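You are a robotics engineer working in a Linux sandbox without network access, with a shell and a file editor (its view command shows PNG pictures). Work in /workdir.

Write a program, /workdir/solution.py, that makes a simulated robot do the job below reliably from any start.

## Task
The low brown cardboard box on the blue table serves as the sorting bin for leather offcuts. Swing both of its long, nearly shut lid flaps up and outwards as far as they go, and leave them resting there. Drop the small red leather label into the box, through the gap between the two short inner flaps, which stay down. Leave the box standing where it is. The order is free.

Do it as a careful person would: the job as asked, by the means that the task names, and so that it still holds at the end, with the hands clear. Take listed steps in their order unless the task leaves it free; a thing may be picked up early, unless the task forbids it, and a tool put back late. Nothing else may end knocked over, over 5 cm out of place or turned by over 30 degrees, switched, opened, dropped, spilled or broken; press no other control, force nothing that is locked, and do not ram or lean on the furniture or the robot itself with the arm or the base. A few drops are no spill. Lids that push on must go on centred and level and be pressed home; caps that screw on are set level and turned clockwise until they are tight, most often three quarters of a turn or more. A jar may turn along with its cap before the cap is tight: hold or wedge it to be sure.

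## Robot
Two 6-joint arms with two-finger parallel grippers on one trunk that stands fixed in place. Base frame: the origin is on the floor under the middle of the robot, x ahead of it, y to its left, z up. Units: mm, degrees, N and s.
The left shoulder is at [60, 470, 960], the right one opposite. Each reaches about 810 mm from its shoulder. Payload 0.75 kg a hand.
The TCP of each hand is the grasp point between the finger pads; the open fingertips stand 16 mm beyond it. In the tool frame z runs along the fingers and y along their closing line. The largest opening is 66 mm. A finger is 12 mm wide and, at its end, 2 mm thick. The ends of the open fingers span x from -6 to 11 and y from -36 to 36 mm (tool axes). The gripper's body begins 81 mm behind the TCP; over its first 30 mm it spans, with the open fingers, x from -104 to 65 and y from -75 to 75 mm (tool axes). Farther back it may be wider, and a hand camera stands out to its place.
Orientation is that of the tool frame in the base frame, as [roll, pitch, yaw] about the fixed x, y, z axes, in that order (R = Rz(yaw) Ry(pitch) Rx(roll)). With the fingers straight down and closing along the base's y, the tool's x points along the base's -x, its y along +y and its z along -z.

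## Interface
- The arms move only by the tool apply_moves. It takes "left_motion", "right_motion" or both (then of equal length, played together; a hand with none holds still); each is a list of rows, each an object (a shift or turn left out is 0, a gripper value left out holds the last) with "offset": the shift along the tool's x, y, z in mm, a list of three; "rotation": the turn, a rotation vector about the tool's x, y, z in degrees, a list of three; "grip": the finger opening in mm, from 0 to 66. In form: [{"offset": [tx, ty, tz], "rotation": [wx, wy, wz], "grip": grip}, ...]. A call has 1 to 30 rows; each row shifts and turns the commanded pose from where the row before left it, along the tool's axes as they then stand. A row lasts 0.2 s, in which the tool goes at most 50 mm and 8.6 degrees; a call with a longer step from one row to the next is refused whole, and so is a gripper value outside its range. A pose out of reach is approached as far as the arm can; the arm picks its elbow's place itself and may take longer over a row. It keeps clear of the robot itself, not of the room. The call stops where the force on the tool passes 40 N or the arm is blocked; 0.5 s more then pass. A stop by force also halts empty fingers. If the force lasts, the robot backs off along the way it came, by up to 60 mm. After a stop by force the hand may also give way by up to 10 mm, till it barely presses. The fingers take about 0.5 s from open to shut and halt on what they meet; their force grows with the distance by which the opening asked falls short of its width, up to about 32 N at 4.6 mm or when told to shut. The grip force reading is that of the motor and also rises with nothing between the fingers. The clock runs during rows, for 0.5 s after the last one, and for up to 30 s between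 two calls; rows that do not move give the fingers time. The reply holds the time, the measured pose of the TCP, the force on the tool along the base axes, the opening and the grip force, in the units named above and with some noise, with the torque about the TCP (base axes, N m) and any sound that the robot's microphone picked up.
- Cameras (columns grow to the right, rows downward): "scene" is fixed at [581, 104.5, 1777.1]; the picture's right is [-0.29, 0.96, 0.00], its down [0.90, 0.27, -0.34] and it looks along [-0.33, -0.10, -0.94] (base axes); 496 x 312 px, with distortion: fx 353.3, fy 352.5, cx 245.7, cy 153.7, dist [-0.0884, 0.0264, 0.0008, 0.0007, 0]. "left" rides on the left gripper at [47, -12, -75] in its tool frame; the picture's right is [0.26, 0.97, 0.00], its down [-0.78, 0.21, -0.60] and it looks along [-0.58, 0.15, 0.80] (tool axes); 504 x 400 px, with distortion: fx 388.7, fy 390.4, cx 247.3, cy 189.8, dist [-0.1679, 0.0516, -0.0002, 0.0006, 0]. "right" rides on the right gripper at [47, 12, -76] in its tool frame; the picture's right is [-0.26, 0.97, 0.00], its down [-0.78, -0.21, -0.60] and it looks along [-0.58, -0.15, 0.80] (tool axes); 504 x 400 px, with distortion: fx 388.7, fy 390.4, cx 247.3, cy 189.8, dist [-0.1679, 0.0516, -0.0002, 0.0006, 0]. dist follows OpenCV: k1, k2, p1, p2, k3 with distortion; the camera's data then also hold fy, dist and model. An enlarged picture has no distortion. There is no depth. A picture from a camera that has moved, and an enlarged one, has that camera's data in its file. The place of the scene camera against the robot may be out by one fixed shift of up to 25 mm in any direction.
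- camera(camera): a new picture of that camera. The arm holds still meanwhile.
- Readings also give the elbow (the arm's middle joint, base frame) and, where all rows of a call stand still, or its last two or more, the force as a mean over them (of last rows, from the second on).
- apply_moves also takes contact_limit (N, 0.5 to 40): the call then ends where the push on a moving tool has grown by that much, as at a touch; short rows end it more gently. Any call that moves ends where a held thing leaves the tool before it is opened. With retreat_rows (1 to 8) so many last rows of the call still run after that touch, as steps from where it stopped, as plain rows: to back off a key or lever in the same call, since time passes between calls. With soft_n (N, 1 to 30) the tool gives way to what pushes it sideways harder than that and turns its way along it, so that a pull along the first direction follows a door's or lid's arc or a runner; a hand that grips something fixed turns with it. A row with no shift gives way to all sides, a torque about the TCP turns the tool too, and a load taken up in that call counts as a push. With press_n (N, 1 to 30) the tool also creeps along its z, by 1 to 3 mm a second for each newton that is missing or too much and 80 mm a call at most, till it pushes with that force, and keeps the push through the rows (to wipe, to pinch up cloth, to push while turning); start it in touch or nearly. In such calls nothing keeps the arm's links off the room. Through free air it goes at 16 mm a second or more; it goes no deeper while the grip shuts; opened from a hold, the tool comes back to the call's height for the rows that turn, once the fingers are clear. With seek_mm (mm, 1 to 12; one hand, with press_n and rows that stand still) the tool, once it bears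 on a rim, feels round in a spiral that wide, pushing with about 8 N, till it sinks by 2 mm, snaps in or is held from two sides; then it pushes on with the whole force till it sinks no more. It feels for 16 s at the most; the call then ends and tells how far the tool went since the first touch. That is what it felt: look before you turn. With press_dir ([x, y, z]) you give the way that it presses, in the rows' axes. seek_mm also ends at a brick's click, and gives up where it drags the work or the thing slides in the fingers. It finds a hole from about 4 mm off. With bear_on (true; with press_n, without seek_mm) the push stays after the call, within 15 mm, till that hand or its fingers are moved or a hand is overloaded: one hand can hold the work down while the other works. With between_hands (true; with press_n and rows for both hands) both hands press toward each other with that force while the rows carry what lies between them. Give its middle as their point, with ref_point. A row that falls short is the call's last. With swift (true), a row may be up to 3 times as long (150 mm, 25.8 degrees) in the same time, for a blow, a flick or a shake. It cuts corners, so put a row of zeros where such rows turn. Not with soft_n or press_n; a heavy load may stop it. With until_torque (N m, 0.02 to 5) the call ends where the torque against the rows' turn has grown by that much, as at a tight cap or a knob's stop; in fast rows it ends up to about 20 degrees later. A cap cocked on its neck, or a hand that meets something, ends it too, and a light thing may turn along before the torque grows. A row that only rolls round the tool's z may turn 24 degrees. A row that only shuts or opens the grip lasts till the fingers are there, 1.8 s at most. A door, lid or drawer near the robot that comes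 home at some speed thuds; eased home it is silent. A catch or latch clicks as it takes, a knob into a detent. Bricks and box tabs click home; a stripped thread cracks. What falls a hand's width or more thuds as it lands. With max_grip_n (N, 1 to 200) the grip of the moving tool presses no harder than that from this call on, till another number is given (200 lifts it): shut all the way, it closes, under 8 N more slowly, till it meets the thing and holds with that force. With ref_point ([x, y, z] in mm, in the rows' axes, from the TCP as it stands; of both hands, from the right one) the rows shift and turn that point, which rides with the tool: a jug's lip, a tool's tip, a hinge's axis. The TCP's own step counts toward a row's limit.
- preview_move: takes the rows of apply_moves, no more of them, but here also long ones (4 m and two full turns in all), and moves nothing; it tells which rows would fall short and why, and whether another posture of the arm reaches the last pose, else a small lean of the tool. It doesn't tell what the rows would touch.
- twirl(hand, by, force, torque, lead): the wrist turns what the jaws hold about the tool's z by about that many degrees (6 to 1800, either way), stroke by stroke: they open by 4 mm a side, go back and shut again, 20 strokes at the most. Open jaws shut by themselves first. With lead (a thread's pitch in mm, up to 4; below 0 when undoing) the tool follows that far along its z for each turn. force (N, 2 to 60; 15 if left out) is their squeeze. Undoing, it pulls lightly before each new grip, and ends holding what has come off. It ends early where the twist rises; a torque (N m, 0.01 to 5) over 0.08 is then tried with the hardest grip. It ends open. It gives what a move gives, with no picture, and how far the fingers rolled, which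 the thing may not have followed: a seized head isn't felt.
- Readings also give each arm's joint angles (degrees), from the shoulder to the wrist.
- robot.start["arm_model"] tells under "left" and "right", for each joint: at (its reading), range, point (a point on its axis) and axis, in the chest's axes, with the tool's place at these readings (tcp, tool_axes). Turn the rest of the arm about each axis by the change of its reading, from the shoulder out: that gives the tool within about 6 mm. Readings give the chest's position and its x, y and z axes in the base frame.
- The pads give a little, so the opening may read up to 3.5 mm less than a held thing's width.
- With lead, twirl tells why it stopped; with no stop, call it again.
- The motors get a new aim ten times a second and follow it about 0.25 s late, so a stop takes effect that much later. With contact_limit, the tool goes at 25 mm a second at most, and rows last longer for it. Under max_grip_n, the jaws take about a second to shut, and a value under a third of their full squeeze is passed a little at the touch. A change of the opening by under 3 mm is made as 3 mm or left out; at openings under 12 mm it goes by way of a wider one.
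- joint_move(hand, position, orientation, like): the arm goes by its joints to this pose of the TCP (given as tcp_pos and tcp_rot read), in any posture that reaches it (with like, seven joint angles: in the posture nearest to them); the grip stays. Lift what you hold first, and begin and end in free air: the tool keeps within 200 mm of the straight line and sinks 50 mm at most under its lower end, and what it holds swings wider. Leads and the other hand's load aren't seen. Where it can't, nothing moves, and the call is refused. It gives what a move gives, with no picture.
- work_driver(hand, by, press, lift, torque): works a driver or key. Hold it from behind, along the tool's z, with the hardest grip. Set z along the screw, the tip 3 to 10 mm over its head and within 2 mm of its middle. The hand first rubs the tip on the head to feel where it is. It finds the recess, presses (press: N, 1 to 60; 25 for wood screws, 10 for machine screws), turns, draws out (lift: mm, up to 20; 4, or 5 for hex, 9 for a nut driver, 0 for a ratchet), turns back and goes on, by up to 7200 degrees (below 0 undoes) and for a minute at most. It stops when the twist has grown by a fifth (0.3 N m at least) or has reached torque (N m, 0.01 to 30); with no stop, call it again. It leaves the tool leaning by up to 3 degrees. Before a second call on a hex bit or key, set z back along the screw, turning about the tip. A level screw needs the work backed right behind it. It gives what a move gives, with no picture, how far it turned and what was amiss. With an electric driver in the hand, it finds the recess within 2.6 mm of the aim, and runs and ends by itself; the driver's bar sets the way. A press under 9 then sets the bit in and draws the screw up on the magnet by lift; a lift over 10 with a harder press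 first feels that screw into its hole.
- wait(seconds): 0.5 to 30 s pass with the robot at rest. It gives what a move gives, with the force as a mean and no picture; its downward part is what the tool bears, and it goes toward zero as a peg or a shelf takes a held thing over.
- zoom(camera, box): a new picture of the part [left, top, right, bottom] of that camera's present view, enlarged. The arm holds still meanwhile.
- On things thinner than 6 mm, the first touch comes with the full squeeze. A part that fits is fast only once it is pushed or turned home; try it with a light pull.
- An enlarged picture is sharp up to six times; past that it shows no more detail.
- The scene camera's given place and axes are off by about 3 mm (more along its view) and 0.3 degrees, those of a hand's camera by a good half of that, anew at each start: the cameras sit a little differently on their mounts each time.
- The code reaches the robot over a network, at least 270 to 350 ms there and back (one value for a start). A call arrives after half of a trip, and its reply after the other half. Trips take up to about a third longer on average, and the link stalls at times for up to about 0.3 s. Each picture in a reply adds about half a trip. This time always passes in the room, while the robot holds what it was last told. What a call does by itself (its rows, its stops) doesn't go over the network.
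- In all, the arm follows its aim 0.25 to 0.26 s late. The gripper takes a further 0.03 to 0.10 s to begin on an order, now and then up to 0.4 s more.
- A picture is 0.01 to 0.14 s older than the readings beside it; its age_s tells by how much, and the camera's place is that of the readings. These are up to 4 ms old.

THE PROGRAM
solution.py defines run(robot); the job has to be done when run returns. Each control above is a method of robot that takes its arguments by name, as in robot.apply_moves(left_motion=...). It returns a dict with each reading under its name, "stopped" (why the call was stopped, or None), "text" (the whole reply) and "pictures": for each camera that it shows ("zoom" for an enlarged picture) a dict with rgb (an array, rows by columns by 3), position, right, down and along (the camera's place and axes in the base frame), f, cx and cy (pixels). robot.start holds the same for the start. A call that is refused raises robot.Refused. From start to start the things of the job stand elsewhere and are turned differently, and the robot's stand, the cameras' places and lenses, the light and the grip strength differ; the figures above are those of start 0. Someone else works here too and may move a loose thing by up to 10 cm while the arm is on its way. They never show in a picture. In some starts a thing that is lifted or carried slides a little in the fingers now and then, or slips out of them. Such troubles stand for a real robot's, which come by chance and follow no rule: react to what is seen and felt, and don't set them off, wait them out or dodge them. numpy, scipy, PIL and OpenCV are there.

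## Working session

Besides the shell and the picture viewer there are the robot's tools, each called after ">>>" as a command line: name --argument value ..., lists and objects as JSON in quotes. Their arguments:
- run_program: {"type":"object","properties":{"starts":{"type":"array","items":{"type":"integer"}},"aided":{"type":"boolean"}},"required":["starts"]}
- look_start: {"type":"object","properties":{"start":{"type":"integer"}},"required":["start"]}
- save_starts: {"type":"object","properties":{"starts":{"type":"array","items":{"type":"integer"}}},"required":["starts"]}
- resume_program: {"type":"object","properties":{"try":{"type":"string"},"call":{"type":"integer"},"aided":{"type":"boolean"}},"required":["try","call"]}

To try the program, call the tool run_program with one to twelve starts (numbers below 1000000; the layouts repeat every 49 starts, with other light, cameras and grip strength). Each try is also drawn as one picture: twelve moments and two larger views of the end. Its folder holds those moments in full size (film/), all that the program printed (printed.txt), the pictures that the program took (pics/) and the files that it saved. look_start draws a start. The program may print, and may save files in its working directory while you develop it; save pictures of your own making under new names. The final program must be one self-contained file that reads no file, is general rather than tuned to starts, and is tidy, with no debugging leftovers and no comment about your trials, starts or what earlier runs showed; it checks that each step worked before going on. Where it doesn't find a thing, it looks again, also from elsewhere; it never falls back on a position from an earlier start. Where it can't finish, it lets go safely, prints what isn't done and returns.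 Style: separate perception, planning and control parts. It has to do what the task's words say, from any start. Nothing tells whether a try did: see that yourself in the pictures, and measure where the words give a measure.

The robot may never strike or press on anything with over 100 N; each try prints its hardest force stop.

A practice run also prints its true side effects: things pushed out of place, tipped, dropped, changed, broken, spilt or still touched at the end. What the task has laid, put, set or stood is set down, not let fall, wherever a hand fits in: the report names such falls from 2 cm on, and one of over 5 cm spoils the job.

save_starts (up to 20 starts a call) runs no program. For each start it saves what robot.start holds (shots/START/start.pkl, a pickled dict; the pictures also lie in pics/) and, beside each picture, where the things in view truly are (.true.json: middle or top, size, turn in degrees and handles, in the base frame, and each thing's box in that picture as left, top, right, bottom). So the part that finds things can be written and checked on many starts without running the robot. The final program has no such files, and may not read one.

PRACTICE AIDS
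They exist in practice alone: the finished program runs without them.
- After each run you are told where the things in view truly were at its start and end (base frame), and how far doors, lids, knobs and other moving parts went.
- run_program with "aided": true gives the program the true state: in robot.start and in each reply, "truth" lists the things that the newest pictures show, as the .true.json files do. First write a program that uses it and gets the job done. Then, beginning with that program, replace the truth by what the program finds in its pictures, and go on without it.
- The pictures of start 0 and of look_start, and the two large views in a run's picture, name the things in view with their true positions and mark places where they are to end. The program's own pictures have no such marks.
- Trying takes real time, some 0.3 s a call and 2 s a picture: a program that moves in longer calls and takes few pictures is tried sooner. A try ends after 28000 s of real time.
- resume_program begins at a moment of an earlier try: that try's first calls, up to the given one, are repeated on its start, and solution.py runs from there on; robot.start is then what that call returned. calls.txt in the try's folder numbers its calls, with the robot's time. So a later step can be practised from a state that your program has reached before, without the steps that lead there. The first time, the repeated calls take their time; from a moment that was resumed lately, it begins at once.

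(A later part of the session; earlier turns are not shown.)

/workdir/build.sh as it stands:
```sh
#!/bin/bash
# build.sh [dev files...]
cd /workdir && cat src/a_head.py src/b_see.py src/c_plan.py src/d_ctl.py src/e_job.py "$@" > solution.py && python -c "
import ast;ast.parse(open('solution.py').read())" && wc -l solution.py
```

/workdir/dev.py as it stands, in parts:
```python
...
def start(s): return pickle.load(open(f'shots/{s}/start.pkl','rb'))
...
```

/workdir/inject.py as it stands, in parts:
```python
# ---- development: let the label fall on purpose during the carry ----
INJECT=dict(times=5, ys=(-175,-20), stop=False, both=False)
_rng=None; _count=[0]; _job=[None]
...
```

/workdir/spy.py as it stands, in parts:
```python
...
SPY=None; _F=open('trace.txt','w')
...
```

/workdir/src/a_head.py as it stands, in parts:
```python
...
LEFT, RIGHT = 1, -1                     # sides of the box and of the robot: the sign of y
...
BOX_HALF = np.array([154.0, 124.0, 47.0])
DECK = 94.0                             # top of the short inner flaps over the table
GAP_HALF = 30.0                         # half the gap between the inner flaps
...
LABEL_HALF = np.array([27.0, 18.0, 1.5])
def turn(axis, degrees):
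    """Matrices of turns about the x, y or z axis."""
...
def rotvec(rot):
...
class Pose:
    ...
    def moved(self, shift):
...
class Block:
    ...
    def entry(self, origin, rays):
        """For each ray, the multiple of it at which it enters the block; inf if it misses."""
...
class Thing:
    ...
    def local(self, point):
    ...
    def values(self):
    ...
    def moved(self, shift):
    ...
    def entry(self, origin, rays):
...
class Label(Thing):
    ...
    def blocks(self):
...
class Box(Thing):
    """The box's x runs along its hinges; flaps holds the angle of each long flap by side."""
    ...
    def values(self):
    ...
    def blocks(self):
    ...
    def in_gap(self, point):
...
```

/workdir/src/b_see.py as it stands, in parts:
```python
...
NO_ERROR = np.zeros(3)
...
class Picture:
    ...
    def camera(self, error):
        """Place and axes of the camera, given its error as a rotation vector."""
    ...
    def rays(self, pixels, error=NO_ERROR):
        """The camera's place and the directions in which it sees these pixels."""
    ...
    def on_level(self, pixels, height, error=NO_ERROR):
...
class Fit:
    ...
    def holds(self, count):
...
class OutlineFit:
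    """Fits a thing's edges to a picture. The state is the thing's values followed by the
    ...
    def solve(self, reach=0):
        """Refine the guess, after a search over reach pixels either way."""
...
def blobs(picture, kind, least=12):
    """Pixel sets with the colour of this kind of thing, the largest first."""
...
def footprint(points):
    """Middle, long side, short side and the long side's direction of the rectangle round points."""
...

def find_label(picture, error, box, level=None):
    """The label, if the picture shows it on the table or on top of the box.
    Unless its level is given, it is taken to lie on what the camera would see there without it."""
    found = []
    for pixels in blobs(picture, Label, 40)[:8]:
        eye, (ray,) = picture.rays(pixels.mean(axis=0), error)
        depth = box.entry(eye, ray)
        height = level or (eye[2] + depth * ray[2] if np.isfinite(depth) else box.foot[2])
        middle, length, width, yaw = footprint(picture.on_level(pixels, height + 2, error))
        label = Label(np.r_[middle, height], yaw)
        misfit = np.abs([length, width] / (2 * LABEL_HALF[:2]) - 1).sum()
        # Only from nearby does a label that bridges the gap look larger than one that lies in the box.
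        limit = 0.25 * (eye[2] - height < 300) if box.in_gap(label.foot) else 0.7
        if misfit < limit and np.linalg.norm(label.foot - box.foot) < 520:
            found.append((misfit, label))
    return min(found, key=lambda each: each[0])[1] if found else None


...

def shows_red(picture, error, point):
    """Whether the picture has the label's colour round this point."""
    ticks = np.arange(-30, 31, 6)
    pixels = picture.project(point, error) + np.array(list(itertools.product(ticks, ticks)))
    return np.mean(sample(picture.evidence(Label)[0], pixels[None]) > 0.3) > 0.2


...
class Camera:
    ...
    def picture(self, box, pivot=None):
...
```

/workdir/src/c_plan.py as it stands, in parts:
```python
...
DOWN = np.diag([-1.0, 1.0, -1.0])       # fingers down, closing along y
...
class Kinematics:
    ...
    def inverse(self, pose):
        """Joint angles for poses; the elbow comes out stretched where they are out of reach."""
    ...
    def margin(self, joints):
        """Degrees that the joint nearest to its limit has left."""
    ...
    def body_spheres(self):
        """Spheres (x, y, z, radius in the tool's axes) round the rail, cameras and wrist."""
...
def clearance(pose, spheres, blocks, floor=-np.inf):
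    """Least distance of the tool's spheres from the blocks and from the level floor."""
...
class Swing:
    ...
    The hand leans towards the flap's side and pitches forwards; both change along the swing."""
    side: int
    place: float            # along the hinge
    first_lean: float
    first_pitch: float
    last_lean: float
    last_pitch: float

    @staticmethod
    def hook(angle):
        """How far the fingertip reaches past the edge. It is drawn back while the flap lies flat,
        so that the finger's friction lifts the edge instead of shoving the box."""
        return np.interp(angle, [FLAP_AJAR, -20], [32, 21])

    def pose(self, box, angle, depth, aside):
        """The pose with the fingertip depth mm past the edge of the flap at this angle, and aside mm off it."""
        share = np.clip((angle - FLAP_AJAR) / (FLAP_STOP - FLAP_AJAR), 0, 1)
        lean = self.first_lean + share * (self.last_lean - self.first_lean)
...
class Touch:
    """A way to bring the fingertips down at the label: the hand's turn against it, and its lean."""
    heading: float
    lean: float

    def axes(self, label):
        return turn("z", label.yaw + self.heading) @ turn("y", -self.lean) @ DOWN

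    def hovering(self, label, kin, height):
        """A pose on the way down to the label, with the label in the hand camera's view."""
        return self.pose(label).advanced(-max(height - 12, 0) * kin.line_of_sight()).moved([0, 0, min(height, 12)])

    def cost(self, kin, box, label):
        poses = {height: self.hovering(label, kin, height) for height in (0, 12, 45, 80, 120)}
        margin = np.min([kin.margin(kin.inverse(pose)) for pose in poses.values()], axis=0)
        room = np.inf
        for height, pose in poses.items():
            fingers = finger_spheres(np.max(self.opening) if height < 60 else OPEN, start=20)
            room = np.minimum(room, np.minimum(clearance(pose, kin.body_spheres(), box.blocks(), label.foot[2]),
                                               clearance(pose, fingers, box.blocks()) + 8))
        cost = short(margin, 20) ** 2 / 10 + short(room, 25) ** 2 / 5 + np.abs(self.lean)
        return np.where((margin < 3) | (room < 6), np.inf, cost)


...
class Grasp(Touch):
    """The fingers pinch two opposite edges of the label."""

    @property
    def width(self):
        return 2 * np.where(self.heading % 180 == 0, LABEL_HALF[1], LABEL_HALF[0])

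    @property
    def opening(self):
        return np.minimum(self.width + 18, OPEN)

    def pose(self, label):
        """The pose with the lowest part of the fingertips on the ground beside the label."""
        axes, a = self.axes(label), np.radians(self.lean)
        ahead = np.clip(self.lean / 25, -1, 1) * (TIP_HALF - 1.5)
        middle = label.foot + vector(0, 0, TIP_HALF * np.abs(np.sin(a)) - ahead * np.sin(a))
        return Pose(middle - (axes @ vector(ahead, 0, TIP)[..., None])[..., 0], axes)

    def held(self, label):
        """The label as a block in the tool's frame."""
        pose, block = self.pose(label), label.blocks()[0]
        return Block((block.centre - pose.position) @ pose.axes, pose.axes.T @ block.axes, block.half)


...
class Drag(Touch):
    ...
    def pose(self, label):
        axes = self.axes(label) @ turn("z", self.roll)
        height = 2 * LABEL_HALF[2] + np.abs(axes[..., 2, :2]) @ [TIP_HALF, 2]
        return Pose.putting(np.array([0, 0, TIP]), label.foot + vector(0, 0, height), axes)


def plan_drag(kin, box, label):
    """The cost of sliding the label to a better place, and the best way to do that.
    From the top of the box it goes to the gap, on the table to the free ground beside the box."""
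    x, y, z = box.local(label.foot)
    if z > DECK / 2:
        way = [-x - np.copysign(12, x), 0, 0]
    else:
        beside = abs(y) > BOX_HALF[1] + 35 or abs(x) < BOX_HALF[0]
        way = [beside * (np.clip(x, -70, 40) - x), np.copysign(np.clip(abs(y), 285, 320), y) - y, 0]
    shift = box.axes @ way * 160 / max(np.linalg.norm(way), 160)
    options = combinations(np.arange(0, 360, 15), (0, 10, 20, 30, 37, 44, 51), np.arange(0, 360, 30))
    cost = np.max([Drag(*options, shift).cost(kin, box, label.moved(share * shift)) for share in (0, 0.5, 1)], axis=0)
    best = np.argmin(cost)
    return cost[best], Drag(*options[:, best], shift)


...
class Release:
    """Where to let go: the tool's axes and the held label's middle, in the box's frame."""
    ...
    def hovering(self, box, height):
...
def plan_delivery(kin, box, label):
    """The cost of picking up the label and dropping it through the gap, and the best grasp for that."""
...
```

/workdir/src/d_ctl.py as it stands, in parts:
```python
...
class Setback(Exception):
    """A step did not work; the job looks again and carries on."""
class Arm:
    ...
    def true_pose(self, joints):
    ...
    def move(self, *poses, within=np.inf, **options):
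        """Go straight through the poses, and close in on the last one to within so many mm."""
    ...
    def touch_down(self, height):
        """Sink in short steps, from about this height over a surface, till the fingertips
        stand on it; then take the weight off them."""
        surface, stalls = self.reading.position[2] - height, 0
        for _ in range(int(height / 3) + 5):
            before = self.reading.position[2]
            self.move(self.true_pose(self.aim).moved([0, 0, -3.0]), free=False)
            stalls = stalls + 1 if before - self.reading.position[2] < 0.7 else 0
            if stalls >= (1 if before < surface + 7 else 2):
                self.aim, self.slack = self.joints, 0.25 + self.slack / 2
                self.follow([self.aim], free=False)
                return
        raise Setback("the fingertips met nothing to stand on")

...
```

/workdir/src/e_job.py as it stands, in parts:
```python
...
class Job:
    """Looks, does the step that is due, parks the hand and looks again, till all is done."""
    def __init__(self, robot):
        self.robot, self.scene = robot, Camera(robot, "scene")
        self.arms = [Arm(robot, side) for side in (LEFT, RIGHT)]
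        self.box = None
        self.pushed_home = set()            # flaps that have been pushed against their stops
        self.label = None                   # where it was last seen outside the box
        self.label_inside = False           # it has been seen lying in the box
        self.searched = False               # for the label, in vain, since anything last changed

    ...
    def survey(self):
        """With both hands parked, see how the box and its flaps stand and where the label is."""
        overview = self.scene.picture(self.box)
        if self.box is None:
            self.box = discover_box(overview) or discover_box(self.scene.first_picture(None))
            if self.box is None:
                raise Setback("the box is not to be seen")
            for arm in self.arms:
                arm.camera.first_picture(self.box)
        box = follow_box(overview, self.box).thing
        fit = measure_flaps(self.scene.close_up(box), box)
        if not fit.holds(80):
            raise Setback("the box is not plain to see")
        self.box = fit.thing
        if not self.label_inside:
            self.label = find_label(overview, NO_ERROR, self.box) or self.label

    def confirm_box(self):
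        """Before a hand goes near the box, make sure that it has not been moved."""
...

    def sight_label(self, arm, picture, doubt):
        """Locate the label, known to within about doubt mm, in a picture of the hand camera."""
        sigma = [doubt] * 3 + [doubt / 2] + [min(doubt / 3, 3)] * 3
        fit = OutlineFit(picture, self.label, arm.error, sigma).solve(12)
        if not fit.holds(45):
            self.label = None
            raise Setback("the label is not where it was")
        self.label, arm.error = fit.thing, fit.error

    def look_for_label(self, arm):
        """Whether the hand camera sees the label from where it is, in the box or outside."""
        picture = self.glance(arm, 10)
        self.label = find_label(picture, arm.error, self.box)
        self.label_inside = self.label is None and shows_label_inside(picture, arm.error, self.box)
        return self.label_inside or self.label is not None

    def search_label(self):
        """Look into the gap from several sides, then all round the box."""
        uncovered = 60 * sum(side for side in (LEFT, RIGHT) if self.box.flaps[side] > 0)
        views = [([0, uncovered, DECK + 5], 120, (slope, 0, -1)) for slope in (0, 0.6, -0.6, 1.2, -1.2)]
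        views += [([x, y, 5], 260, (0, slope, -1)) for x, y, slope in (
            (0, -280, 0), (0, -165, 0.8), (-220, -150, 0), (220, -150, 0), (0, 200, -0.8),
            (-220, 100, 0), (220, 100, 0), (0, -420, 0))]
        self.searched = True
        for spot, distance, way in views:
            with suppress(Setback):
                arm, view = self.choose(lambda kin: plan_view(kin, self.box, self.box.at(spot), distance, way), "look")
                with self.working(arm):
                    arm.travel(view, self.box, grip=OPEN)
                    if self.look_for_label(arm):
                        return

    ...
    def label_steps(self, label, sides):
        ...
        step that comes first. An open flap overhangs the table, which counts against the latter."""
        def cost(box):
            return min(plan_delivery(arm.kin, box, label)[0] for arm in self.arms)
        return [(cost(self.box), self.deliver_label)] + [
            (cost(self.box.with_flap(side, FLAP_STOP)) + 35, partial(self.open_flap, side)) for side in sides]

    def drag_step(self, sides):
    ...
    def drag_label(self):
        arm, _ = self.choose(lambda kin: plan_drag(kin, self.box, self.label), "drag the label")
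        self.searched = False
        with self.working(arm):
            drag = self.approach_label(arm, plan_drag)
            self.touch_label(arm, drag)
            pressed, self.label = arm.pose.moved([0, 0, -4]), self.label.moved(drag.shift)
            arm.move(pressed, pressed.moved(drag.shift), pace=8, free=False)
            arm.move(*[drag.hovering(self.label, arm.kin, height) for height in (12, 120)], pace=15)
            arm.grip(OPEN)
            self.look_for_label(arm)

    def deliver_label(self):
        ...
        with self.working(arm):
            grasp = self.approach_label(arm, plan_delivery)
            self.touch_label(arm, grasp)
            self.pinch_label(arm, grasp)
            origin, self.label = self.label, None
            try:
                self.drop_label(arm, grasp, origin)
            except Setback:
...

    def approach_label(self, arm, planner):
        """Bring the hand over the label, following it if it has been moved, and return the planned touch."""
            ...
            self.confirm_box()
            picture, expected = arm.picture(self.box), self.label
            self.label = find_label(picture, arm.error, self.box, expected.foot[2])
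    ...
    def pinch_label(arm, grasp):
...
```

View /workdir/tmp/a.png

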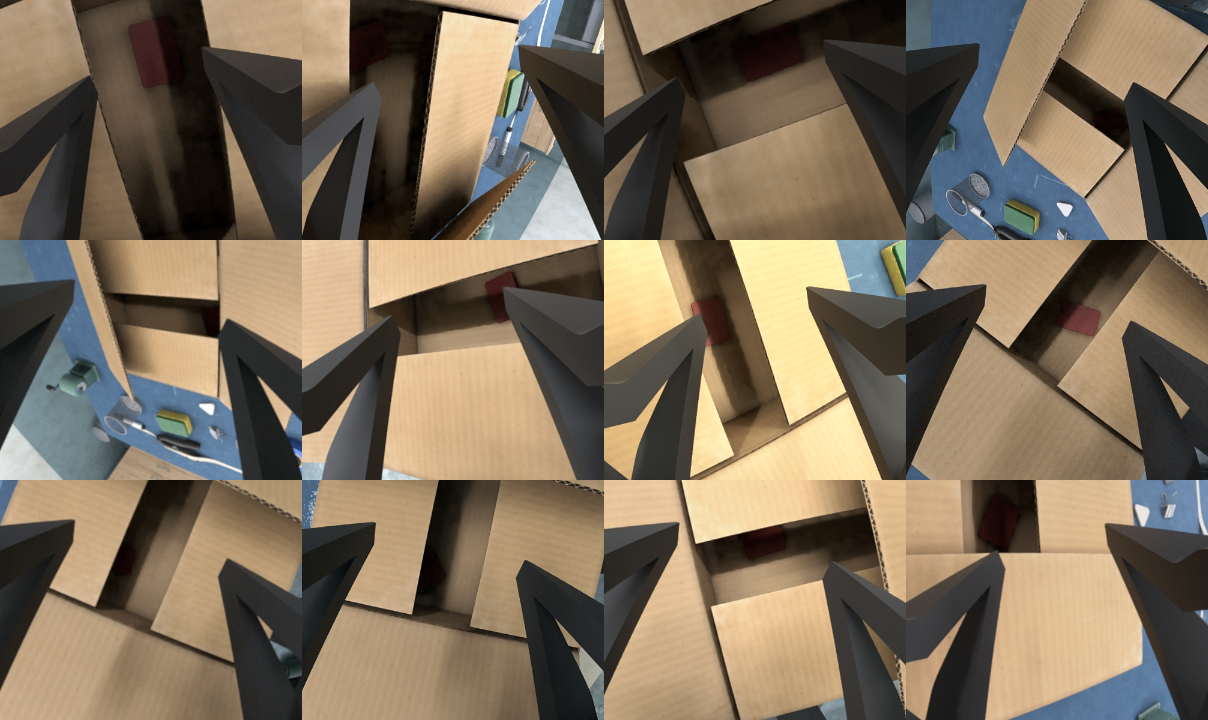

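```bash
cd /workdir && cat > ed.py <<'EOF'
def sub(p,pairs):
    s=open(p).read()
    for a,b in pairs:
        assert s.count(a)==1,(p,a,s.count(a))
        s=s.replace(a,b)
    open(p,'w').write(s)
def between(p,a,b,new):
    s=open(p).read(); i=s.index(a); j=s.index(b,i); open(p,'w').write(s[:i]+new+s[j:])
EOF
python - <<'EOF'
from ed import *
between('src/b_see.py','def find_label(','def shows_red(','''def label_blobs(picture, least):
    """Red pixel sets, without the orange ones that cardboard gives in deep shade."""
    for pixels in blobs(picture, Label, least)[:10]:
        columns, rows = pixels.astype(int).T
        r, g, b = picture.rgb[rows, columns].mean(axis=0) * picture.gains
        if g - b < 0.19 * (r - g):
            yield pixels


def find_label(picture, error, box, level=None):
    """The label, if the picture shows it on the table or on top of the box.
    Unless its level is given, it is taken to lie on what the camera would see there without it."""
    found = []
    for pixels in label_blobs(picture, 40):
        eye, (ray,) = picture.rays(pixels.mean(axis=0), error)
        depth = box.entry(eye, ray)
        height = level or (eye[2] + depth * ray[2] if np.isfinite(depth) else box.foot[2])
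        middle, length, width, yaw = footprint(picture.on_level(pixels, height + 2, error))
        label = Label(np.r_[middle, height], yaw)
        misfit = np.abs([length, width] / (2 * LABEL_HALF[:2]) - 1).sum()
        x, y, _ = box.local(label.foot)
        if box.in_gap(label.foot):
            limit = 0.25 * (eye[2] - height < 300)      # it bridges the gap, which shows only from nearby
        elif abs(x - 40) < 200 and abs(y) < 400 and length > 28:
            limit = 1.3                                 # it may be half hidden or stand on its edge
        else:
            limit = 0.7 * (np.hypot(x, y) < 520)
        if misfit < limit:
            found.append((misfit, label))
    return min(found, key=lambda each: each[0])[1] if found else None


def shows_label_inside(picture, error, box):
    """Whether the label shows through the gap between the inner flaps, smaller than if it lay on them."""
    for pixels in label_blobs(picture, 150):
        points = box.local(picture.on_level(pixels, box.foot[2] + DECK, error))
        through = np.all(np.abs(points[:, :2]) < [GAP_HALF + 3, BOX_HALF[1]], axis=1)
        if through.mean() > 0.9 and footprint(points)[1] < 1.8 * LABEL_HALF[0]:
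            return True
    return False


''')
sub('src/c_plan.py',[('''    """A way to bring the fingertips down at the label: the hand's turn against it, and its lean."""
    heading: float
    lean: float

    def axes(self, label):
        return turn("z", label.yaw + self.heading) @ turn("y", -self.lean) @ DOWN
''','''    """A way to bring the fingertips down at the label: the hand's turn about z, and its lean."""
    heading: float
    lean: float

    def axes(self, yaw):
        return turn("z", yaw + self.heading) @ turn("y", -self.lean) @ DOWN
'''),('"""The fingers pinch two opposite edges of the label."""','"""The fingers pinch two opposite edges of the label; the heading counts from the label\'s own."""'),
('axes, a = self.axes(label),','axes, a = self.axes(label.yaw),'),('self.axes(label) @ turn("z", self.roll)','self.axes(0) @ turn("z", self.roll)'),
('''        way = [beside * (np.clip(x, -70, 40) - x), np.copysign(np.clip(abs(y), 255 ''' if 0 else 'np.copysign(np.clip(abs(y), 285, 320), y) - y, 0]','np.copysign(320 if 260 < abs(y) < 290 else 290 - 20 * (abs(y) > 290), y) - y, 0]')])
sub('src/c_plan.py',[('''        way = [beside * (np.clip(x, -70, 40) - x), np.copysign(320 if 260 < abs(y) < 290 else 290 - 20 * (abs(y) > 290), y) - y, 0]
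''','''        goal = np.clip(abs(y) + 35 * np.sign(300 - abs(y)), 280, 335)
        way = [beside * (np.clip(x, -70, 40) - x), np.copysign(goal, y) - y, 0]
''')])
sub('src/e_job.py',[('''        self.searched = False               # for''','''        self.awkward_spot = None            # where the label could not be pinched
        self.searched = False               # for'''),
('''        if not self.label_inside:
            self.label = find_label(overview, NO_ERROR, self.box) or self.label
''','''        self.label = find_label(overview, NO_ERROR, self.box) or self.label
        self.label_inside &= self.label is None
'''),
('''        self.label = find_label(picture, arm.error, self.box)
        self.label_inside = self.label is None and shows_label_inside(picture, arm.error, self.box)
''','''        self.label_inside = shows_label_inside(picture, arm.error, self.box)
        self.label = None if self.label_inside else find_label(picture, arm.error, self.box)
'''),
('''        def cost(box):
            return min(plan_delivery(arm.kin, box, label)[0] for arm in self.arms)
''','''        def cost(box):
            return min(plan_delivery(arm.kin, box, label)[0] for arm in self.arms) + 200 * awkward

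        awkward = self.awkward_spot is not None and np.linalg.norm(label.foot - self.awkward_spot) < 25
'''),
('''            drag = self.approach_label(arm, plan_drag)
            self.touch_label(arm, drag)
''','''            drag = self.approach_label(arm, plan_drag)
            self.touch_label(arm, drag)
            self.awkward_spot = None
'''),
('''            grasp = self.approach_label(arm, plan_delivery)
            self.touch_label(arm, grasp)
            self.pinch_label(arm, grasp)
            origin, self.label = self.label, None
''','''            self.awkward_spot = self.label.foot
            grasp = self.approach_label(arm, plan_delivery)
            self.awkward_spot = self.label.foot
            self.touch_label(arm, grasp)
            self.pinch_label(arm, grasp)
            origin, self.label, self.awkward_spot = self.label, None, None
'''),
('''        views = [([0, uncovered, DECK + 5], 120, (slope, 0, -1)) for slope in (0, 0.6, -0.6, 1.2, -1.2)]
        views += [([x, y, 5], 260, (0, slope, -1)) for x, y, slope in (
            (0, -280, 0), (0, -165, 0.8), (-220, -150, 0), (220, -150, 0), (0, 200, -0.8),
            (-220, 100, 0), (220, 100, 0), (0, -420, 0))]
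        self.searched = True
        for spot, distance, way in views:
''','''        inside = [([0, uncovered, DECK + 5], 120, (slope, 0, -1)) for slope in (0, 0.6, -0.6, 1.2, -1.2)]
        outside = [([x, y, 5], 260, (0, slope, -1)) for x, y, slope in (
            (0, -165, 0.8), (0, -280, 0), (-220, -150, 0), (220, -150, 0), (0, 200, -0.8),
            (-220, 100, 0), (220, 100, 0), (0, -420, 0))]
        self.searched = True
        for spot, distance, way in inside[:1] + outside[:1] + inside[1:] + outside[1:]:
'''),('"""Look into the gap from several sides, then all round the box."""','"""Look into the gap from several sides, and all round the box."""')])
between('src/e_job.py','    def sight_label(','    def look_for_label(','''    def sight_label(self, arm, doubt):
        """Whether the hand camera shows the label lying flat within about doubt mm of its place; locate it if so."""
        sigma = [doubt] * 3 + [doubt / 2] + [min(doubt / 3, 3)] * 3
        fit = OutlineFit(arm.picture(self.box), self.label, arm.error, sigma).solve(12)
        if fit.holds(45):
            self.label, arm.error = fit.thing, fit.error
        return fit.holds(45)

''')
between('src/e_job.py','            picture, expected = arm.picture(self.box), self.label','    @staticmethod\n    def pinch_label','''            expected = self.label
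            self.label = find_label(arm.picture(self.box), arm.error, self.box, expected.foot[2])
            if self.label is None:
                raise Setback("the label is not where it was")
            self.label.yaw = expected.yaw + (self.label.yaw - expected.yaw + 90) % 180 - 90
            shift = np.linalg.norm(self.label.foot - expected.foot)
            spin = np.linalg.norm(rotvec(touch.pose(self.label).axes @ touch.pose(expected).axes.T))
            if shift < 25 and spin < 12:
                return touch
        raise Setback("the label does not stay in one place")

    def touch_label(self, arm, touch):
        """Go down to the label, locating it anew at each stop. Only a grasp depends on that."""
        for doubt, height, pace in ((15, 45, 30), (6, 16, 15), (4, 12, 10)):
            if not self.sight_label(arm, doubt) and isinstance(touch, Grasp):
                raise Setback("the label does not lie flat and in plain view")
            arm.move(touch.hovering(self.label, arm.kin, height), pace=pace, grip=touch.opening,
                     within=2.5 if height == 12 else np.inf)
        arm.touch_down(arm.pose.position[2] - touch.pose(self.label).position[2])

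''')
EOF
cat > rep.py <<'EOF'
# short report from the traces of a run prefix
import sys,glob,re
for d in sorted(sum([glob.glob('runs/%s*'%a) for a in sys.argv[1:]],[])):
    try: T=open(d+'/trace.txt').read().split('\n')
    except Exception: continue
    out=[]; last=''; state=''
    for i,l in enumerate(T):
        l=re.sub(r' +',' ',l).replace('[ ','[').replace('. ',' ').replace('.]',']').replace(' ]',']'); n=l.split(' ')[0]
        if '||' in l: state=l.split('||')[1]
        if 'plan get at' in l:
            k=re.search(r'(right|left) (\w+)\[(\S+) (\S+)',l); k=(k[1][0] if k[1]=='left' else '')+k[2][0]+k[3]+'/'+k[4].strip(']')
            if k!=last: out.append(k)
            last=k
        elif 'done open_flap' in l: out.append('flap')
        elif '!!' in l and '!!' not in T[i-1] and 'sight_box' not in l:
            m=l.split('||')[0].split(' ',3)[3]; last=''
            if 'left the tool' in m or 'injected' in m:
                if not out[-1].startswith(('slip','inj')): out.append('slip' if 'left' in m else 'inj')
            elif not out or m[:40] not in out[-1]: out.append('!'+n+m[:60])
        elif 'done look_for' in l: out.append('?'+l.split(' ')[3][0])
        elif 'TRUE moved' in l: out.append('\n   '+n+l.split('moved')[1].replace('yaw ','').replace('.0','').replace(' tilt ',' t').replace(' seen ',' s'))
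    print('==',d[5:],' '.join(out),'\n   end:',state)
EOF
sed -i 's/times=5, ys=(-175,-20)/times=6, ys=(-150,-10)/' inject.py; ./build.sh spy.py inject.py; grep -n "label" runs/018_start1/calls.txt | head -3; sed -n 261,264p runs/018_start1/calls.txt | cut -c1-150
```

```text
1490 solution.py
261 608.4 s apply_moves
262 608.8 s camera
263 609.5 s zoom
264 615.7 s apply_moves
```

```bash
cd /workdir && python - <<'EOF'
from dev import *
st=start(1)
def plain(x):
    if isinstance(x,dict): return {k:plain(v) for k,v in x.items()}
    return np.asarray(x).tolist()
open('resume.py','w').write('''
# ---- development: go on from the middle of an earlier try ----
_MODEL=%r
_run2=run
class _Res:
    def __init__(s,r):
        s._r=r; s.start=dict(r.wait(seconds=0.5)); s.start.setdefault('arm_model',_MODEL); s.start['pictures']={}; T={}
        for n in ('left','right','scene'):
            q=r.camera(camera=n); s.start['pictures'][n]=q['pictures'][n]
            for t in q['truth']: T[t['name']]=t
        s.start['truth']=list(T.values())
    def __getattr__(s,n): return getattr(s._r,n)
def discover_box(picture):
    T=SPY.truth; b=T['cardboard box']; box=Box(np.array([*b['centre'][:2],820.]),b['yaw'],{LEFT:T['cardboard box back flap']['now'],RIGHT:T['cardboard box front flap']['now']})
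    return OutlineFit(picture,box,NO_ERROR,[30,30,30,5,1,1,.3,.3,.3]).solve(20).thing
_init=Job.__init__
def _init2(j,r):
    _init(j,r); j.pushed_home={LEFT,RIGHT}
Job.__init__=_init2
def run(robot): _run2(_Res(robot))
'''%plain(st['arm_model']))
EOF
./build.sh spy.py inject.py resume.py
```

```text
1510 solution.py
```

>>> resume_program --try "runs/018_start1" --call 261 --aided true

```text
start 1: the program ran to its end; ended at 1489 s after 433 calls; force stops 0; side effects: none; picture: runs/019_start1/film.png
truly, at the start (base frame, mm): cardboard box front flap middle [470.0, -53.0, 947.0], turned to -60.3 degrees (shut -90.0, open 60.0); cardboard box back flap middle [470.0, 86.0, 947.0], turned to -60.3 degrees (shut -90.0, open 60.0); red leather label middle [458.0, -293.0, 821.0], turned 8.0 degrees; cardboard box middle [470.0, 17.0, 866.0], turned 0.0 degrees; cardboard box left flap middle [379.0, 17.0, 912.0], turned to -90.0 degrees (shut -90.0, open 60.0); cardboard box right flap middle [561.0, 17.0, 912.0], turned to -90.0 degrees (shut -90.0, open 60.0)
truly, at the end (base frame, mm): cardboard box front flap middle [469.0, -154.0, 947.0], turned to 60.0 degrees (shut -90.0, open 60.0); cardboard box back flap middle [470.0, 194.0, 947.0], turned to 60.0 degrees (shut -90.0, open 60.0); red leather label middle [474.0, 92.0, 827.0], turned -84.0 degrees; cardboard box middle [470.0, 20.0, 866.0], turned 0.0 degrees; eraser middle [640.0, 507.0, 826.0], turned -55.0 degrees
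truly, parts that move: cardboard box front flap turns from -90 (shut) to 60 (open) degrees: -60.3 at the start, -64.8 to 60 on the way, 60 at the end; cardboard box back flap turns from -90 (shut) to 60 (open) degrees: -60.3 at the start, -60.3 to 60 on the way, 60 at the end; cardboard box left flap turns from -90 (shut) to 60 (open) degrees: -90 at the start, -90 to -90 on the way, -90 at the end; cardboard box right flap turns from -90 (shut) to 60 (open) degrees: -90 at the start, -90 to -90 on the way, -90 at the end; shavings box slides from 0 (shut) to 40 (open) mm: 0 at the start, 0 to 0 on the way, 0 at the end; sharpener crank turns from 0 (shut) to 360 (open) degrees: 0 at the start, 0 to 0 on the way, 0 at the end; silver binder clip arm turns from 0 (shut) to 30 (open) degrees: -0 at the start, -0 to -0 on the way, -0 at the end; black binder clip arm turns from 0 (shut) to 30 (open) degrees: -0 at the start, -0 to -0 on the way, -0 at the end
Setback: the label does not lie flat and in plain view.
Setback: the right arm stopped early: stopped in row 6 (right hand): the held thing left the tool; the commanded pose is now the measured one.
Setback: injected slip.
Setback: the fingers did not close on the label's edges.
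Setback: injected slip.
Setback: the right arm stopped early: stopped in row 15 (right hand): the held thing left the tool; the commanded pose is now the measured one.
Setback: the right arm stopped early: stopped in row 5 (right hand): the held thing left the tool; the commanded pose is now the measured one.
Setback: injected slip.
Setback: injected slip.
Both flaps are open and the label is in the box.
```

```bash
cd /workdir && python rep.py 019
```

```text
== 019_start1 
   [6] [10 -211 18] -76 t90 sFalse ?F ?T G0/-10 G0/0 ![23]the label does not lie flat and in plain view  D0/0 ?T 
   [48] [27 -250 1] -74 t0 s5 G0/0 slip 
   [71] [26 -235 1] -74 t0 s5 G0/0 inj 
   [98] [85 -195 1] -166 t0 s5 D75/10 ?T 
   [120] [45 -274 1] -165 t0 s5 G0/0 ![136]the fingers did not close on the label's edges  D0/0 ?T 
   [161] [42 -304 1] -167 t0 s4 G0/0 inj 
   [188] [44 -188 1] 17 t180 s5 D60/10 ?T 
   [212] [41 -261 1] 18 t180 s5 G0/0 slip 
   [239] [7 -165 1] -16 t180 s5 D90/20 ?T 
   [262] [10 -268 1] -16 t180 s5 G180/0 slip 
   [288] [38 -197 1] 75 t0 s5 G180/-10 inj 
   [316] [-98 -210 1] 103 t180 s5 G0/-5 inj 
   [343] [-52 -138 24] 90 t120 s4 D90/30 ?T 
   [365] [-46 -281 1] 86 t180 s4 G0/0 ?F 
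   [396] [3 71 7] -84 t180 sFalse ?T flap 
   end:  box [470 20 866] 0.0 t0 L 60.0 R 60.0 lab [474 92 827] -84.0 t180
```

```bash
cd /workdir && awk -F'[][]' '$2>=121 && $2<=137' runs/019_start1/trace.txt | cut -c1-230; ls runs/019_start1/pics | wc -l; grep -h "touch from" runs/01[89]*/trace.txt | cut -c1-170 | head -0
```

```text
[122]      fit [468.3  23.5 814.3  -0.4  60.5 -61. ] d [-1.   0.5  0.  -0.1] err [ 0.  0. -0.] 207 0.90
[123]    label [ 517.8 -261.5  814.3   14.4]
[124]      fit [ 519.  -257.6  819.6   13.9] d [ 1.2  3.9  5.3 -0.4] err [ 3.  -0.7 -0.4] 100 1.00
[125]     move {'pace': 30, 'grip': np.float64(54.0), 'within': inf} miss [-1.1 -0.9 -0.9] F [-17.7, -8.4, -0.1]
[126]      fit [ 516.6 -256.4  819.4   14.1] d [-2.4  1.2 -0.2  0.2] err [ 3.5 -0.5 -0.5] 100 1.00
[127]     move {'pace': 15, 'grip': np.float64(54.0), 'within': inf} miss [ 0.   1.2 -0.3] F [-18.9, -8.3, 2.1]
[128]      fit [ 516.1 -256.3  818.8   14.1] d [-0.5  0.  -0.6  0.1] err [ 3.5 -0.1 -0.5] 100 1.00
[129]     move {'pace': 10, 'grip': np.float64(54.0), 'within': 2.5} miss [ 1.1 -1.8  0.3] F [6.0, 2.2, 6.0]
[132]    touch from 12.3 [(875.9, -0.1), (850.7, 2.1), (847.1, 6.0), (841.1, 3.7), (840.6, 6.2), (840.0, 2.0)]
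[133]    grip (0,) 0.0 || box [469.  18. 866.] 0.0 t0 L 60.0 R -60.6 lab [ 514. -256.  821.] -165.0 t0
[134]    grip (np.float64(54.0),) 53.5 || box [469.  18. 866.] 0.0 t0 L 60.0 R -60.6 lab [ 514. -256.  821.] -165.0 t0
[136]   !! deliver_label the fingers did not close on the label's edges || box [469.  18. 866.] 0.0 t0 L 60.0 R -60.6 lab [ 514. -256.  821.] -165.0 t0
[137]      fit [468.3  23.5 814.3  -0.4  60.5 -61. ] d [-1.   0.5  0.  -0.1] err [ 0.  0. -0.] 206 0.90
310
```

```bash
cd /workdir && cat > t_touch.py <<'EOF'
import glob,re,sys,numpy as np
for f in sorted(sum([glob.glob('runs/%s*/trace.txt'%a) for a in sys.argv[1:]],[])):
    for l in open(f):
        if 'touch from' in l:
            h=float(l.split('from')[1].split()[0]); v=np.array(eval(l[l.index('[('):])); z=v[:,0]
            print(f[5:-10],l.split()[0],'h%4.1f'%h,'dz',' '.join('%4.1f'%d for d in -np.diff(z)),'F',' '.join('%.0f'%q for q in v[-4:,1]))
EOF
python t_touch.py 018 019 | awk 'NR%1==0' | cut -c1-110
```

```text
018_start1 [58] h10.5 dz  0.5  3.1  3.1  2.2  1.0  0.1 -0.1 F 7 15 20 3
018_start1 [83] h11.5 dz  2.2  2.8  2.5  3.7  0.6  0.1 F 6 6 11 5
018_start1 [158] h10.1 dz  1.2  2.8  3.2  3.2  0.4  0.1 F 7 10 11 6
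018_start1 [179] h11.5 dz  2.9  3.2  2.8  2.5  0.1 -0.0 F 5 10 14 3
018_start1 [208] h12.3 dz  3.0  2.4  2.8  3.1  2.2  0.4  0.1 F 6 7 9 2
018_start1 [229] h12.4 dz  3.0  3.2  3.7  2.5  0.1  0.1 F 6 9 15 6
018_start1 [251] h12.4 dz  2.2  3.6  3.9  2.7  0.2 -0.1 F 6 8 15 3
018_start20 [53] h11.4 dz  2.7  2.4  3.6  2.4  1.3  0.2 -0.1 F 6 9 15 4
018_start20 [79] h14.0 dz  6.6  4.0  2.0  3.0  0.2 -0.0 F 6 5 10 5
018_start20 [106] h10.6 dz  1.9  1.6  3.4  2.1  1.3  0.2 -0.1 F 6 9 16 3
018_start20 [132] h11.5 dz  4.0  1.1  3.6  0.8  0.1  0.1 F 5 8 12 4
018_start20 [156] h11.0 dz  2.2  3.3  2.6  2.5  0.1 -0.1 F 5 7 11 1
018_start20 [183] h12.0 dz  3.8  2.3  2.7  3.4  1.4  0.1 -0.0 F 6 9 12 3
018_start37 [45] h10.7 dz  3.6  3.9  2.5  0.7  0.1 -0.0 F 4 7 12 3
018_start37 [72] h12.4 dz  3.5  2.9  4.2  0.7  0.1 -0.1 F 7 15 26 9
018_start37 [103] h12.0 dz  0.1 -2.4  3.7  2.9  1.9  0.1 -0.1 F 6 9 15 8
018_start37 [130] h12.4 dz  3.5  3.0  3.4  2.4 -0.0 -0.1 F 6 8 11 2
018_start37 [258] h11.2 dz -0.1  3.8  2.2  1.9  0.3 -0.0 F 6 7 9 4
018_start37 [278] h10.1 dz  5.4  2.6  2.5  3.2  0.2 -0.1 F 4 5 10 3
018_start37 [330] h14.0 dz  1.3  5.9  2.9  1.6 -0.0  0.1 F 6 8 12 4
018_start9 [59] h12.8 dz  4.9  2.2  3.8  1.2  0.2 -0.1 F 6 10 15 1
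018_start9 [83] h11.6 dz  1.5  1.4  6.5  0.3 -0.8 F 5 2 4 1
018_start9 [105] h10.5 dz -0.8  1.8  3.5  3.4  1.4  0.1 -0.1 F 5 10 13 3
018_start9 [132] h11.6 dz  3.4  2.0  2.9  2.5  2.0 -0.1  0.1 F 5 8 9 4
018_start9 [157] h11.7 dz  1.6  2.9  3.0  2.9  0.7  0.2 F 5 5 9 7
018_start9 [179] h11.6 dz -2.1  1.7  2.6  4.2  2.4  0.1 -0.0 F 5 8 11 3
018_start9 [206] h11.8 dz  3.0  2.5  2.7  3.6  0.8  0.1 -0.2 F 5 9 11 4
018_start9 [232] h12.2 dz  3.4  3.9  1.6  1.5 -0.0  0.1 F 4 7 11 1
019_start1 [41] h11.3 dz  2.8  4.4  2.5  1.8  2.5  0.2 -0.0 F 5 6 13 4
019_start1 [63] h10.9 dz  2.0  4.0  2.9  1.7  0.2 -0.0 F 6 10 17 8
019_start1 [86] h10.0 dz  3.1  2.0  1.8  2.8  0.1  0.1 F 6 9 11 5
019_start1 [113] h13.5 dz  4.8  2.2  4.9  1.1 -0.0 -0.2 F 4 5 8 0
019_start1 [132] h12.3 dz 25.2  3.6  6.0  0.5  0.6 F 6 4 6 2
019_start1 [154] h13.2 dz  2.0  4.6  4.1  2.0  2.5  0.1 -0.3 F 5 13 14 1
019_start1 [176] h12.3 dz  3.0  4.2  2.9  1.9  0.1  0.1 F 6 9 13 9
019_start1 [205] h11.4 dz  1.7  2.9  3.6  2.4  2.8  0.4 -0.0 F 6 11 14 6
019_start1 [229] h13.2 dz -5.1 -0.0  7.7  2.5  2.1  0.5 -0.0 F 5 5 11 6
019_start1 [255] h10.9 dz -3.7  1.2  2.0  3.0  4.6  0.6  0.3 F 6 6 7 2
019_start1 [277] h11.9 dz  2.7  3.2  3.1  2.4  0.2 -0.0 F 6 9 14 5
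019_start1 [304] h11.7 dz -2.6  3.7  3.7  3.6  0.7  0.1 -0.0 F 6 12 13 5
019_start1 [331] h11.3 dz  2.6  3.0  2.9  2.7 -0.0 -0.0 F 6 11 17 6
019_start1 [358] h12.5 dz  4.8  3.5  3.1  1.8  0.3  0.2 F 6 7 10 3
019_start1 [380] h12.8 dz  3.7  3.1  3.1  2.7  0.1 -0.1 F 6 10 14 6
```

```bash
cd /workdir && python - <<'EOF'
from ed import *
between('src/d_ctl.py','        surface, stalls =','                self.aim, self.slack = self.joints, 0.25','''        start = self.reading.position[2]
        for asked in np.arange(3, height + 20, 3):
            before = self.reading.position[2]
            self.move(self.true_pose(self.aim).moved([0, 0, -3.0]), free=False)
            sunk = start - self.reading.position[2]
            if before - self.reading.position[2] < 0.7 and asked - sunk > (3 if sunk > height - 7 else 6.5):
''')
sub('src/e_job.py',[('arm.pose.moved([0, 0, -4])','arm.pose.moved([0, 0, -5])')])
open('inject2.py','w').write('''
# ---- development: let go beside the gap on purpose ----
_drop=Job.drop_label; _n2=[0]; _plan_release=plan_release
def _drop2(j,arm,grasp,origin):
    global plan_release
    rng=np.random.default_rng(int(abs(arm.reading.position[0]*1000)))
    def off(kin,box,held,gap):
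        c,r=_plan_release(kin,box,held,gap)
        for _ in range(30):
            q=Release(r.axes,r.spot+[rng.choice([-1,1])*rng.uniform(25,115),rng.uniform(-30,25),rng.uniform(0,25)],held)
            if min(kin.margin(kin.inverse(q.hovering(box,h))) for h in (0,70))>4 and clearance(q.pose(box),kin.body_spheres(),box.blocks())>10: return c,q
        return c,r
    if _n2[0]<3: plan_release=off
    try: _drop(j,arm,grasp,origin); _n2[0]+=1
    finally: plan_release=_plan_release
Job.drop_label=_drop2
INJECT['times']=0
''')
EOF
./build.sh spy.py inject.py inject2.py
```

```text
1507 solution.py
```

>>> run_program --starts '[8,27,15,44]' --aided true

```text
start 8: the program ran to its end; ended at 359 s after 222 calls; force stops 0; side effects: none; picture: runs/020_start8/film.png
truly, at the start (base frame, mm): cardboard box front flap middle [557.0, 31.0, 947.0], turned to -60.3 degrees (shut -90.0, open 60.0); cardboard box back flap middle [557.0, 169.0, 947.0], turned to -60.3 degrees (shut -90.0, open 60.0); red leather label middle [526.0, -247.0, 821.0], turned -66.0 degrees; cardboard box middle [557.0, 100.0, 866.0], turned 0.0 degrees; cardboard box left flap middle [466.0, 100.0, 912.0], turned to -90.0 degrees (shut -90.0, open 60.0); cardboard box right flap middle [648.0, 100.0, 912.0], turned to -90.0 degrees (shut -90.0, open 60.0)
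truly, at the end (base frame, mm): cardboard box front flap middle [564.0, -76.0, 947.0], turned to 60.0 degrees (shut -90.0, open 60.0); cardboard box back flap middle [564.0, 272.0, 947.0], turned to 60.0 degrees (shut -90.0, open 60.0); red leather label middle [566.0, 98.0, 827.0], turned -90.0 degrees; cardboard box middle [564.0, 98.0, 866.0], turned 0.0 degrees
truly, parts that move: cardboard box front flap turns from -90 (shut) to 60 (open) degrees: -60.3 at the start, -60.6 to 60 on the way, 60 at the end; cardboard box back flap turns from -90 (shut) to 60 (open) degrees: -60.3 at the start, -60.3 to 60 on the way, 60 at the end; cardboard box left flap turns from -90 (shut) to 60 (open) degrees: -90 at the start, -90 to -90 on the way, -90 at the end; cardboard box right flap turns from -90 (shut) to 60 (open) degrees: -90 at the start, -90 to -90 on the way, -90 at the end; silver binder clip arm turns from 0 (shut) to 30 (open) degrees: -0 at the start, -0 to -0 on the way, -0 at the end; shavings box slides from 0 (shut) to 40 (open) mm: 0 at the start, 0 to 0 on the way, 0 at the end; sharpener crank turns from 0 (shut) to 360 (open) degrees: 0 at the start, 0 to 0 on the way, 0 at the end; black binder clip arm turns from 0 (shut) to 30 (open) degrees: -0 at the start, -0 to -0 on the way, -0 at the end
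Setback: the left arm stopped early: stopped in row 3 (left hand): the held thing left the tool; the commanded pose is now the measured one.
Both flaps are open and the label is in the box.

start 27: the program ran to its end; ended at 277 s after 188 calls; force stops 0; side effects: none; picture: runs/020_start27/film.png
truly, at the start (base frame, mm): cardboard box front flap middle [563.0, 1.0, 947.0], turned to -60.3 degrees (shut -90.0, open 60.0); cardboard box back flap middle [539.0, 137.0, 947.0], turned to -60.3 degrees (shut -90.0, open 60.0); red leather label middle [539.0, -234.0, 821.0], turned -54.0 degrees; cardboard box middle [551.0, 69.0, 866.0], turned 10.0 degrees; cardboard box left flap middle [461.0, 53.0, 912.0], turned to -90.0 degrees (shut -90.0, open 60.0); cardboard box right flap middle [641.0, 85.0, 912.0], turned to -90.0 degrees (shut -90.0, open 60.0)
truly, at the end (base frame, mm): cardboard box front flap middle [581.0, -103.0, 947.0], turned to 60.0 degrees (shut -90.0, open 60.0); cardboard box back flap middle [522.0, 241.0, 947.0], turned to 60.0 degrees (shut -90.0, open 60.0); red leather label middle [503.0, 105.0, 827.0], turned 155.0 degrees; cardboard box middle [551.0, 69.0, 866.0], turned 10.0 degrees
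truly, parts that move: cardboard box front flap turns from -90 (shut) to 60 (open) degrees: -60.3 at the start, -60.7 to 60 on the way, 60 at the end; cardboard box back flap turns from -90 (shut) to 60 (open) degrees: -60.3 at the start, -60.3 to 60 on the way, 60 at the end; cardboard box left flap turns from -90 (shut) to 60 (open) degrees: -90 at the start, -90 to -90 on the way, -90 at the end; cardboard box right flap turns from -90 (shut) to 60 (open) degrees: -90 at the start, -90 to -90 on the way, -90 at the end; shavings box slides from 0 (shut) to 40 (open) mm: 0 at the start, 0 to 0 on the way, 0 at the end; sharpener crank turns from 0 (shut) to 360 (open) degrees: 0 at the start, 0 to 0 on the way, 0 at the end; silver binder clip arm turns from 0 (shut) to 30 (open) degrees: -0 at the start, -0 to -0 on the way, -0 at the end; black binder clip arm turns from 0 (shut) to 30 (open) degrees: -0 at the start, -0 to -0 on the way, -0 at the end
Setback: the left arm stopped early: stopped in row 3 (left hand): the held thing left the tool; the commanded pose is now the measured one.
Both flaps are open and the label is in the box.

start 15: the program ran to its end; ended at 443 s after 254 calls; force stops 0; side effects: none; picture: runs/020_start15/film.png
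truly, at the start (base frame, mm): cardboard box front flap middle [470.0, -213.0, 947.0], turned to -60.3 degrees (shut -90.0, open 60.0); cardboard box back flap middle [470.0, -74.0, 947.0], turned to -60.3 degrees (shut -90.0, open 60.0); red leather label middle [455.0, -424.0, 821.0], turned 108.0 degrees; cardboard box middle [470.0, -143.0, 866.0], turned 0.0 degrees; cardboard box left flap middle [379.0, -143.0, 912.0], turned to -90.0 degrees (shut -90.0, open 60.0); cardboard box right flap middle [561.0, -143.0, 912.0], turned to -90.0 degrees (shut -90.0, open 60.0)
truly, at the end (base frame, mm): cardboard box front flap middle [492.0, -313.0, 947.0], turned to 60.0 degrees (shut -90.0, open 60.0); cardboard box back flap middle [498.0, 36.0, 947.0], turned to 60.0 degrees (shut -90.0, open 60.0); red leather label middle [497.0, -136.0, 827.0], turned 89.0 degrees; cardboard box middle [495.0, -138.0, 866.0], turned -1.0 degrees; red pattern weight middle [627.0, 645.0, 847.0], turned -90.0 degrees; pattern sheet middle [366.0, 814.0, 820.0], its own corners [[343.0, 1043.0, 820.0], [216.0, 642.0, 816.0], [382.0, 588.0, 820.0], [523.0, 984.0, 820.0]], 100% lying open
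truly, parts that move: cardboard box front flap turns from -90 (shut) to 60 (open) degrees: -60.3 at the start, -60.7 to 60 on the way, 60 at the end; cardboard box back flap turns from -90 (shut) to 60 (open) degrees: -60.3 at the start, -60.3 to 60 on the way, 60 at the end; cardboard box left flap turns from -90 (shut) to 60 (open) degrees: -90 at the start, -90 to -90 on the way, -90 at the end; cardboard box right flap turns from -90 (shut) to 60 (open) degrees: -90 at the start, -90 to -90 on the way, -90 at the end; shavings box slides from 0 (shut) to 40 (open) mm: 0 at the start, 0 to 0 on the way, 0 at the end; sharpener crank turns from 0 (shut) to 360 (open) degrees: 0 at the start, 0 to 0 on the way, 0 at the end; silver binder clip arm turns from 0 (shut) to 30 (open) degrees: -0 at the start, -0 to -0 on the way, -0 at the end; black binder clip arm turns from 0 (shut) to 30 (open) degrees: -0 at the start, -0 to -0 on the way, -0 at the end
Setback: the right arm stopped early: stopped in row 18 (right hand): the held thing left the tool; the commanded pose is now the measured one.
Setback: the right arm stopped early: stopped in row 5 (right hand): the held thing left the tool; the commanded pose is now the measured one.
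Setback: the label does not lie flat and in plain view.
Both flaps are open and the label is in the box.

start 44: the program ran to its end; ended at 154 s after 98 calls; force stops 0; side effects: none; picture: runs/020_start44/film.png
truly, at the start (base frame, mm): cardboard box front flap middle [522.0, -88.0, 947.0], turned to -60.3 degrees (shut -90.0, open 60.0); cardboard box back flap middle [540.0, 50.0, 947.0], turned to -60.3 degrees (shut -90.0, open 60.0); red leather label middle [520.0, -334.0, 821.0], turned 117.0 degrees; cardboard box middle [531.0, -19.0, 866.0], turned -7.0 degrees; cardboard box left flap middle [441.0, -7.0, 912.0], turned to -90.0 degrees (shut -90.0, open 60.0); cardboard box right flap middle [621.0, -31.0, 912.0], turned to -90.0 degrees (shut -90.0, open 60.0)
truly, at the end (base frame, mm): 
truly, parts that move: cardboard box front flap turns from -90 (shut) to 60 (open) degrees: -60.3 at the start, -60.7 to 60 on the way, 60 at the end; cardboard box back flap turns from -90 (shut) to 60 (open) degrees: -60.3 at the start, -60.3 to 60 on the way, 60 at the end; cardboard box left flap turns from -90 (shut) to 60 (open) degrees: -90 at the start, -90 to -90 on the way, -90 at the end; cardboard box right flap turns from -90 (shut) to 60 (open) degrees: -90 at the start, -90 to -90 on the way, -90 at the end; shavings box slides from 0 (shut) to 40 (open) mm: 0 at the start, 0 to 0 on the way, 0 at the end; sharpener crank turns from 0 (shut) to 360 (open) degrees: 0 at the start, 0 to 0 on the way, 0 at the end
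Both flaps are open and the label is in the box.
```

```bash
cd /workdir && python rep.py 020
```

```text
== 020_start15 
   [6] [-15 -281 1] 108 t0 s16 flap G0/0 slip 
   [58] [-61 26 95] 94 t0 s2 G180/-5 slip 
   [87] [-71 1 95] -52 t0 s3 flap G180/0 ![125]the label does not lie flat and in plain view  
   [127] [-109 43 95] -52 t0 s3 G0/0 ?T 
   [159] [-41 -19 95] -90 t0 s5 ?T 
   [190] [-86 7 95] 90 t0 s3 ?T 
   [221] [-95 5 95] -90 t0 s5 ?T 
   [254] [2 2 7] 90 t0 sFalse 
   end:  box [495 -138 866] -1.0 t0 L 60.0 R 60.0 lab [497 -136 827] 89.0 t0
== 020_start27 
   [6] [-64 -296 1] -64 t0 s28 flap 
   [42] [-58 -300 1] -63 t0 s7 flap 
   [76] [-63 -298 1] -64 t0 s10 G0/-15 ?T 
   [108] [-49 16 95] -94 t0 s7 lG0/15 ?T 
   [140] [-35 32 95] -180 t0 s8 lG0/20 slip 
   [162] [-34 18 95] -177 t0 s8 lD330/20 ?T 
   [188] [-41 44 7] 145 t0 sFalse 
   end:  box [551 69 866] 10.0 t0 L 60.0 R 60.0 lab [503 105 827] 155.0 t0
== 020_start44 
   [6] [27 -314 1] 124 t0 s12 flap 
   [38] [34 -315 1] 125 t0 s7 G0/0 ?T 
   [69] [-28 66 7] 86 t180 sFalse flap 
   end:  box [530 -18 867] -7.0 t0 L 60.0 R 60.0 lab [510 51 829] 78.0 t180
== 020_start8 
   [6] [-31 -347 1] -66 t0 s10 flap flap G0/0 ?F 
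   [96] [-42 -18 95] 79 t0 s5 lG270/15 ?T 
   [131] [-91 -15 95] -87 t0 s3 lG0/5 ?T 
   [162] [-99 7 95] 90 t0 s3 lG180/0 slip 
   [188] [-94 7 95] 91 t0 s4 lG0/0 ?T 
   [222] [2 0 7] -90 t0 sFalse 
   end:  box [564 98 866] 0.0 t0 L 60.0 R 60.0 lab [566 98 827] -90.0 t0
```

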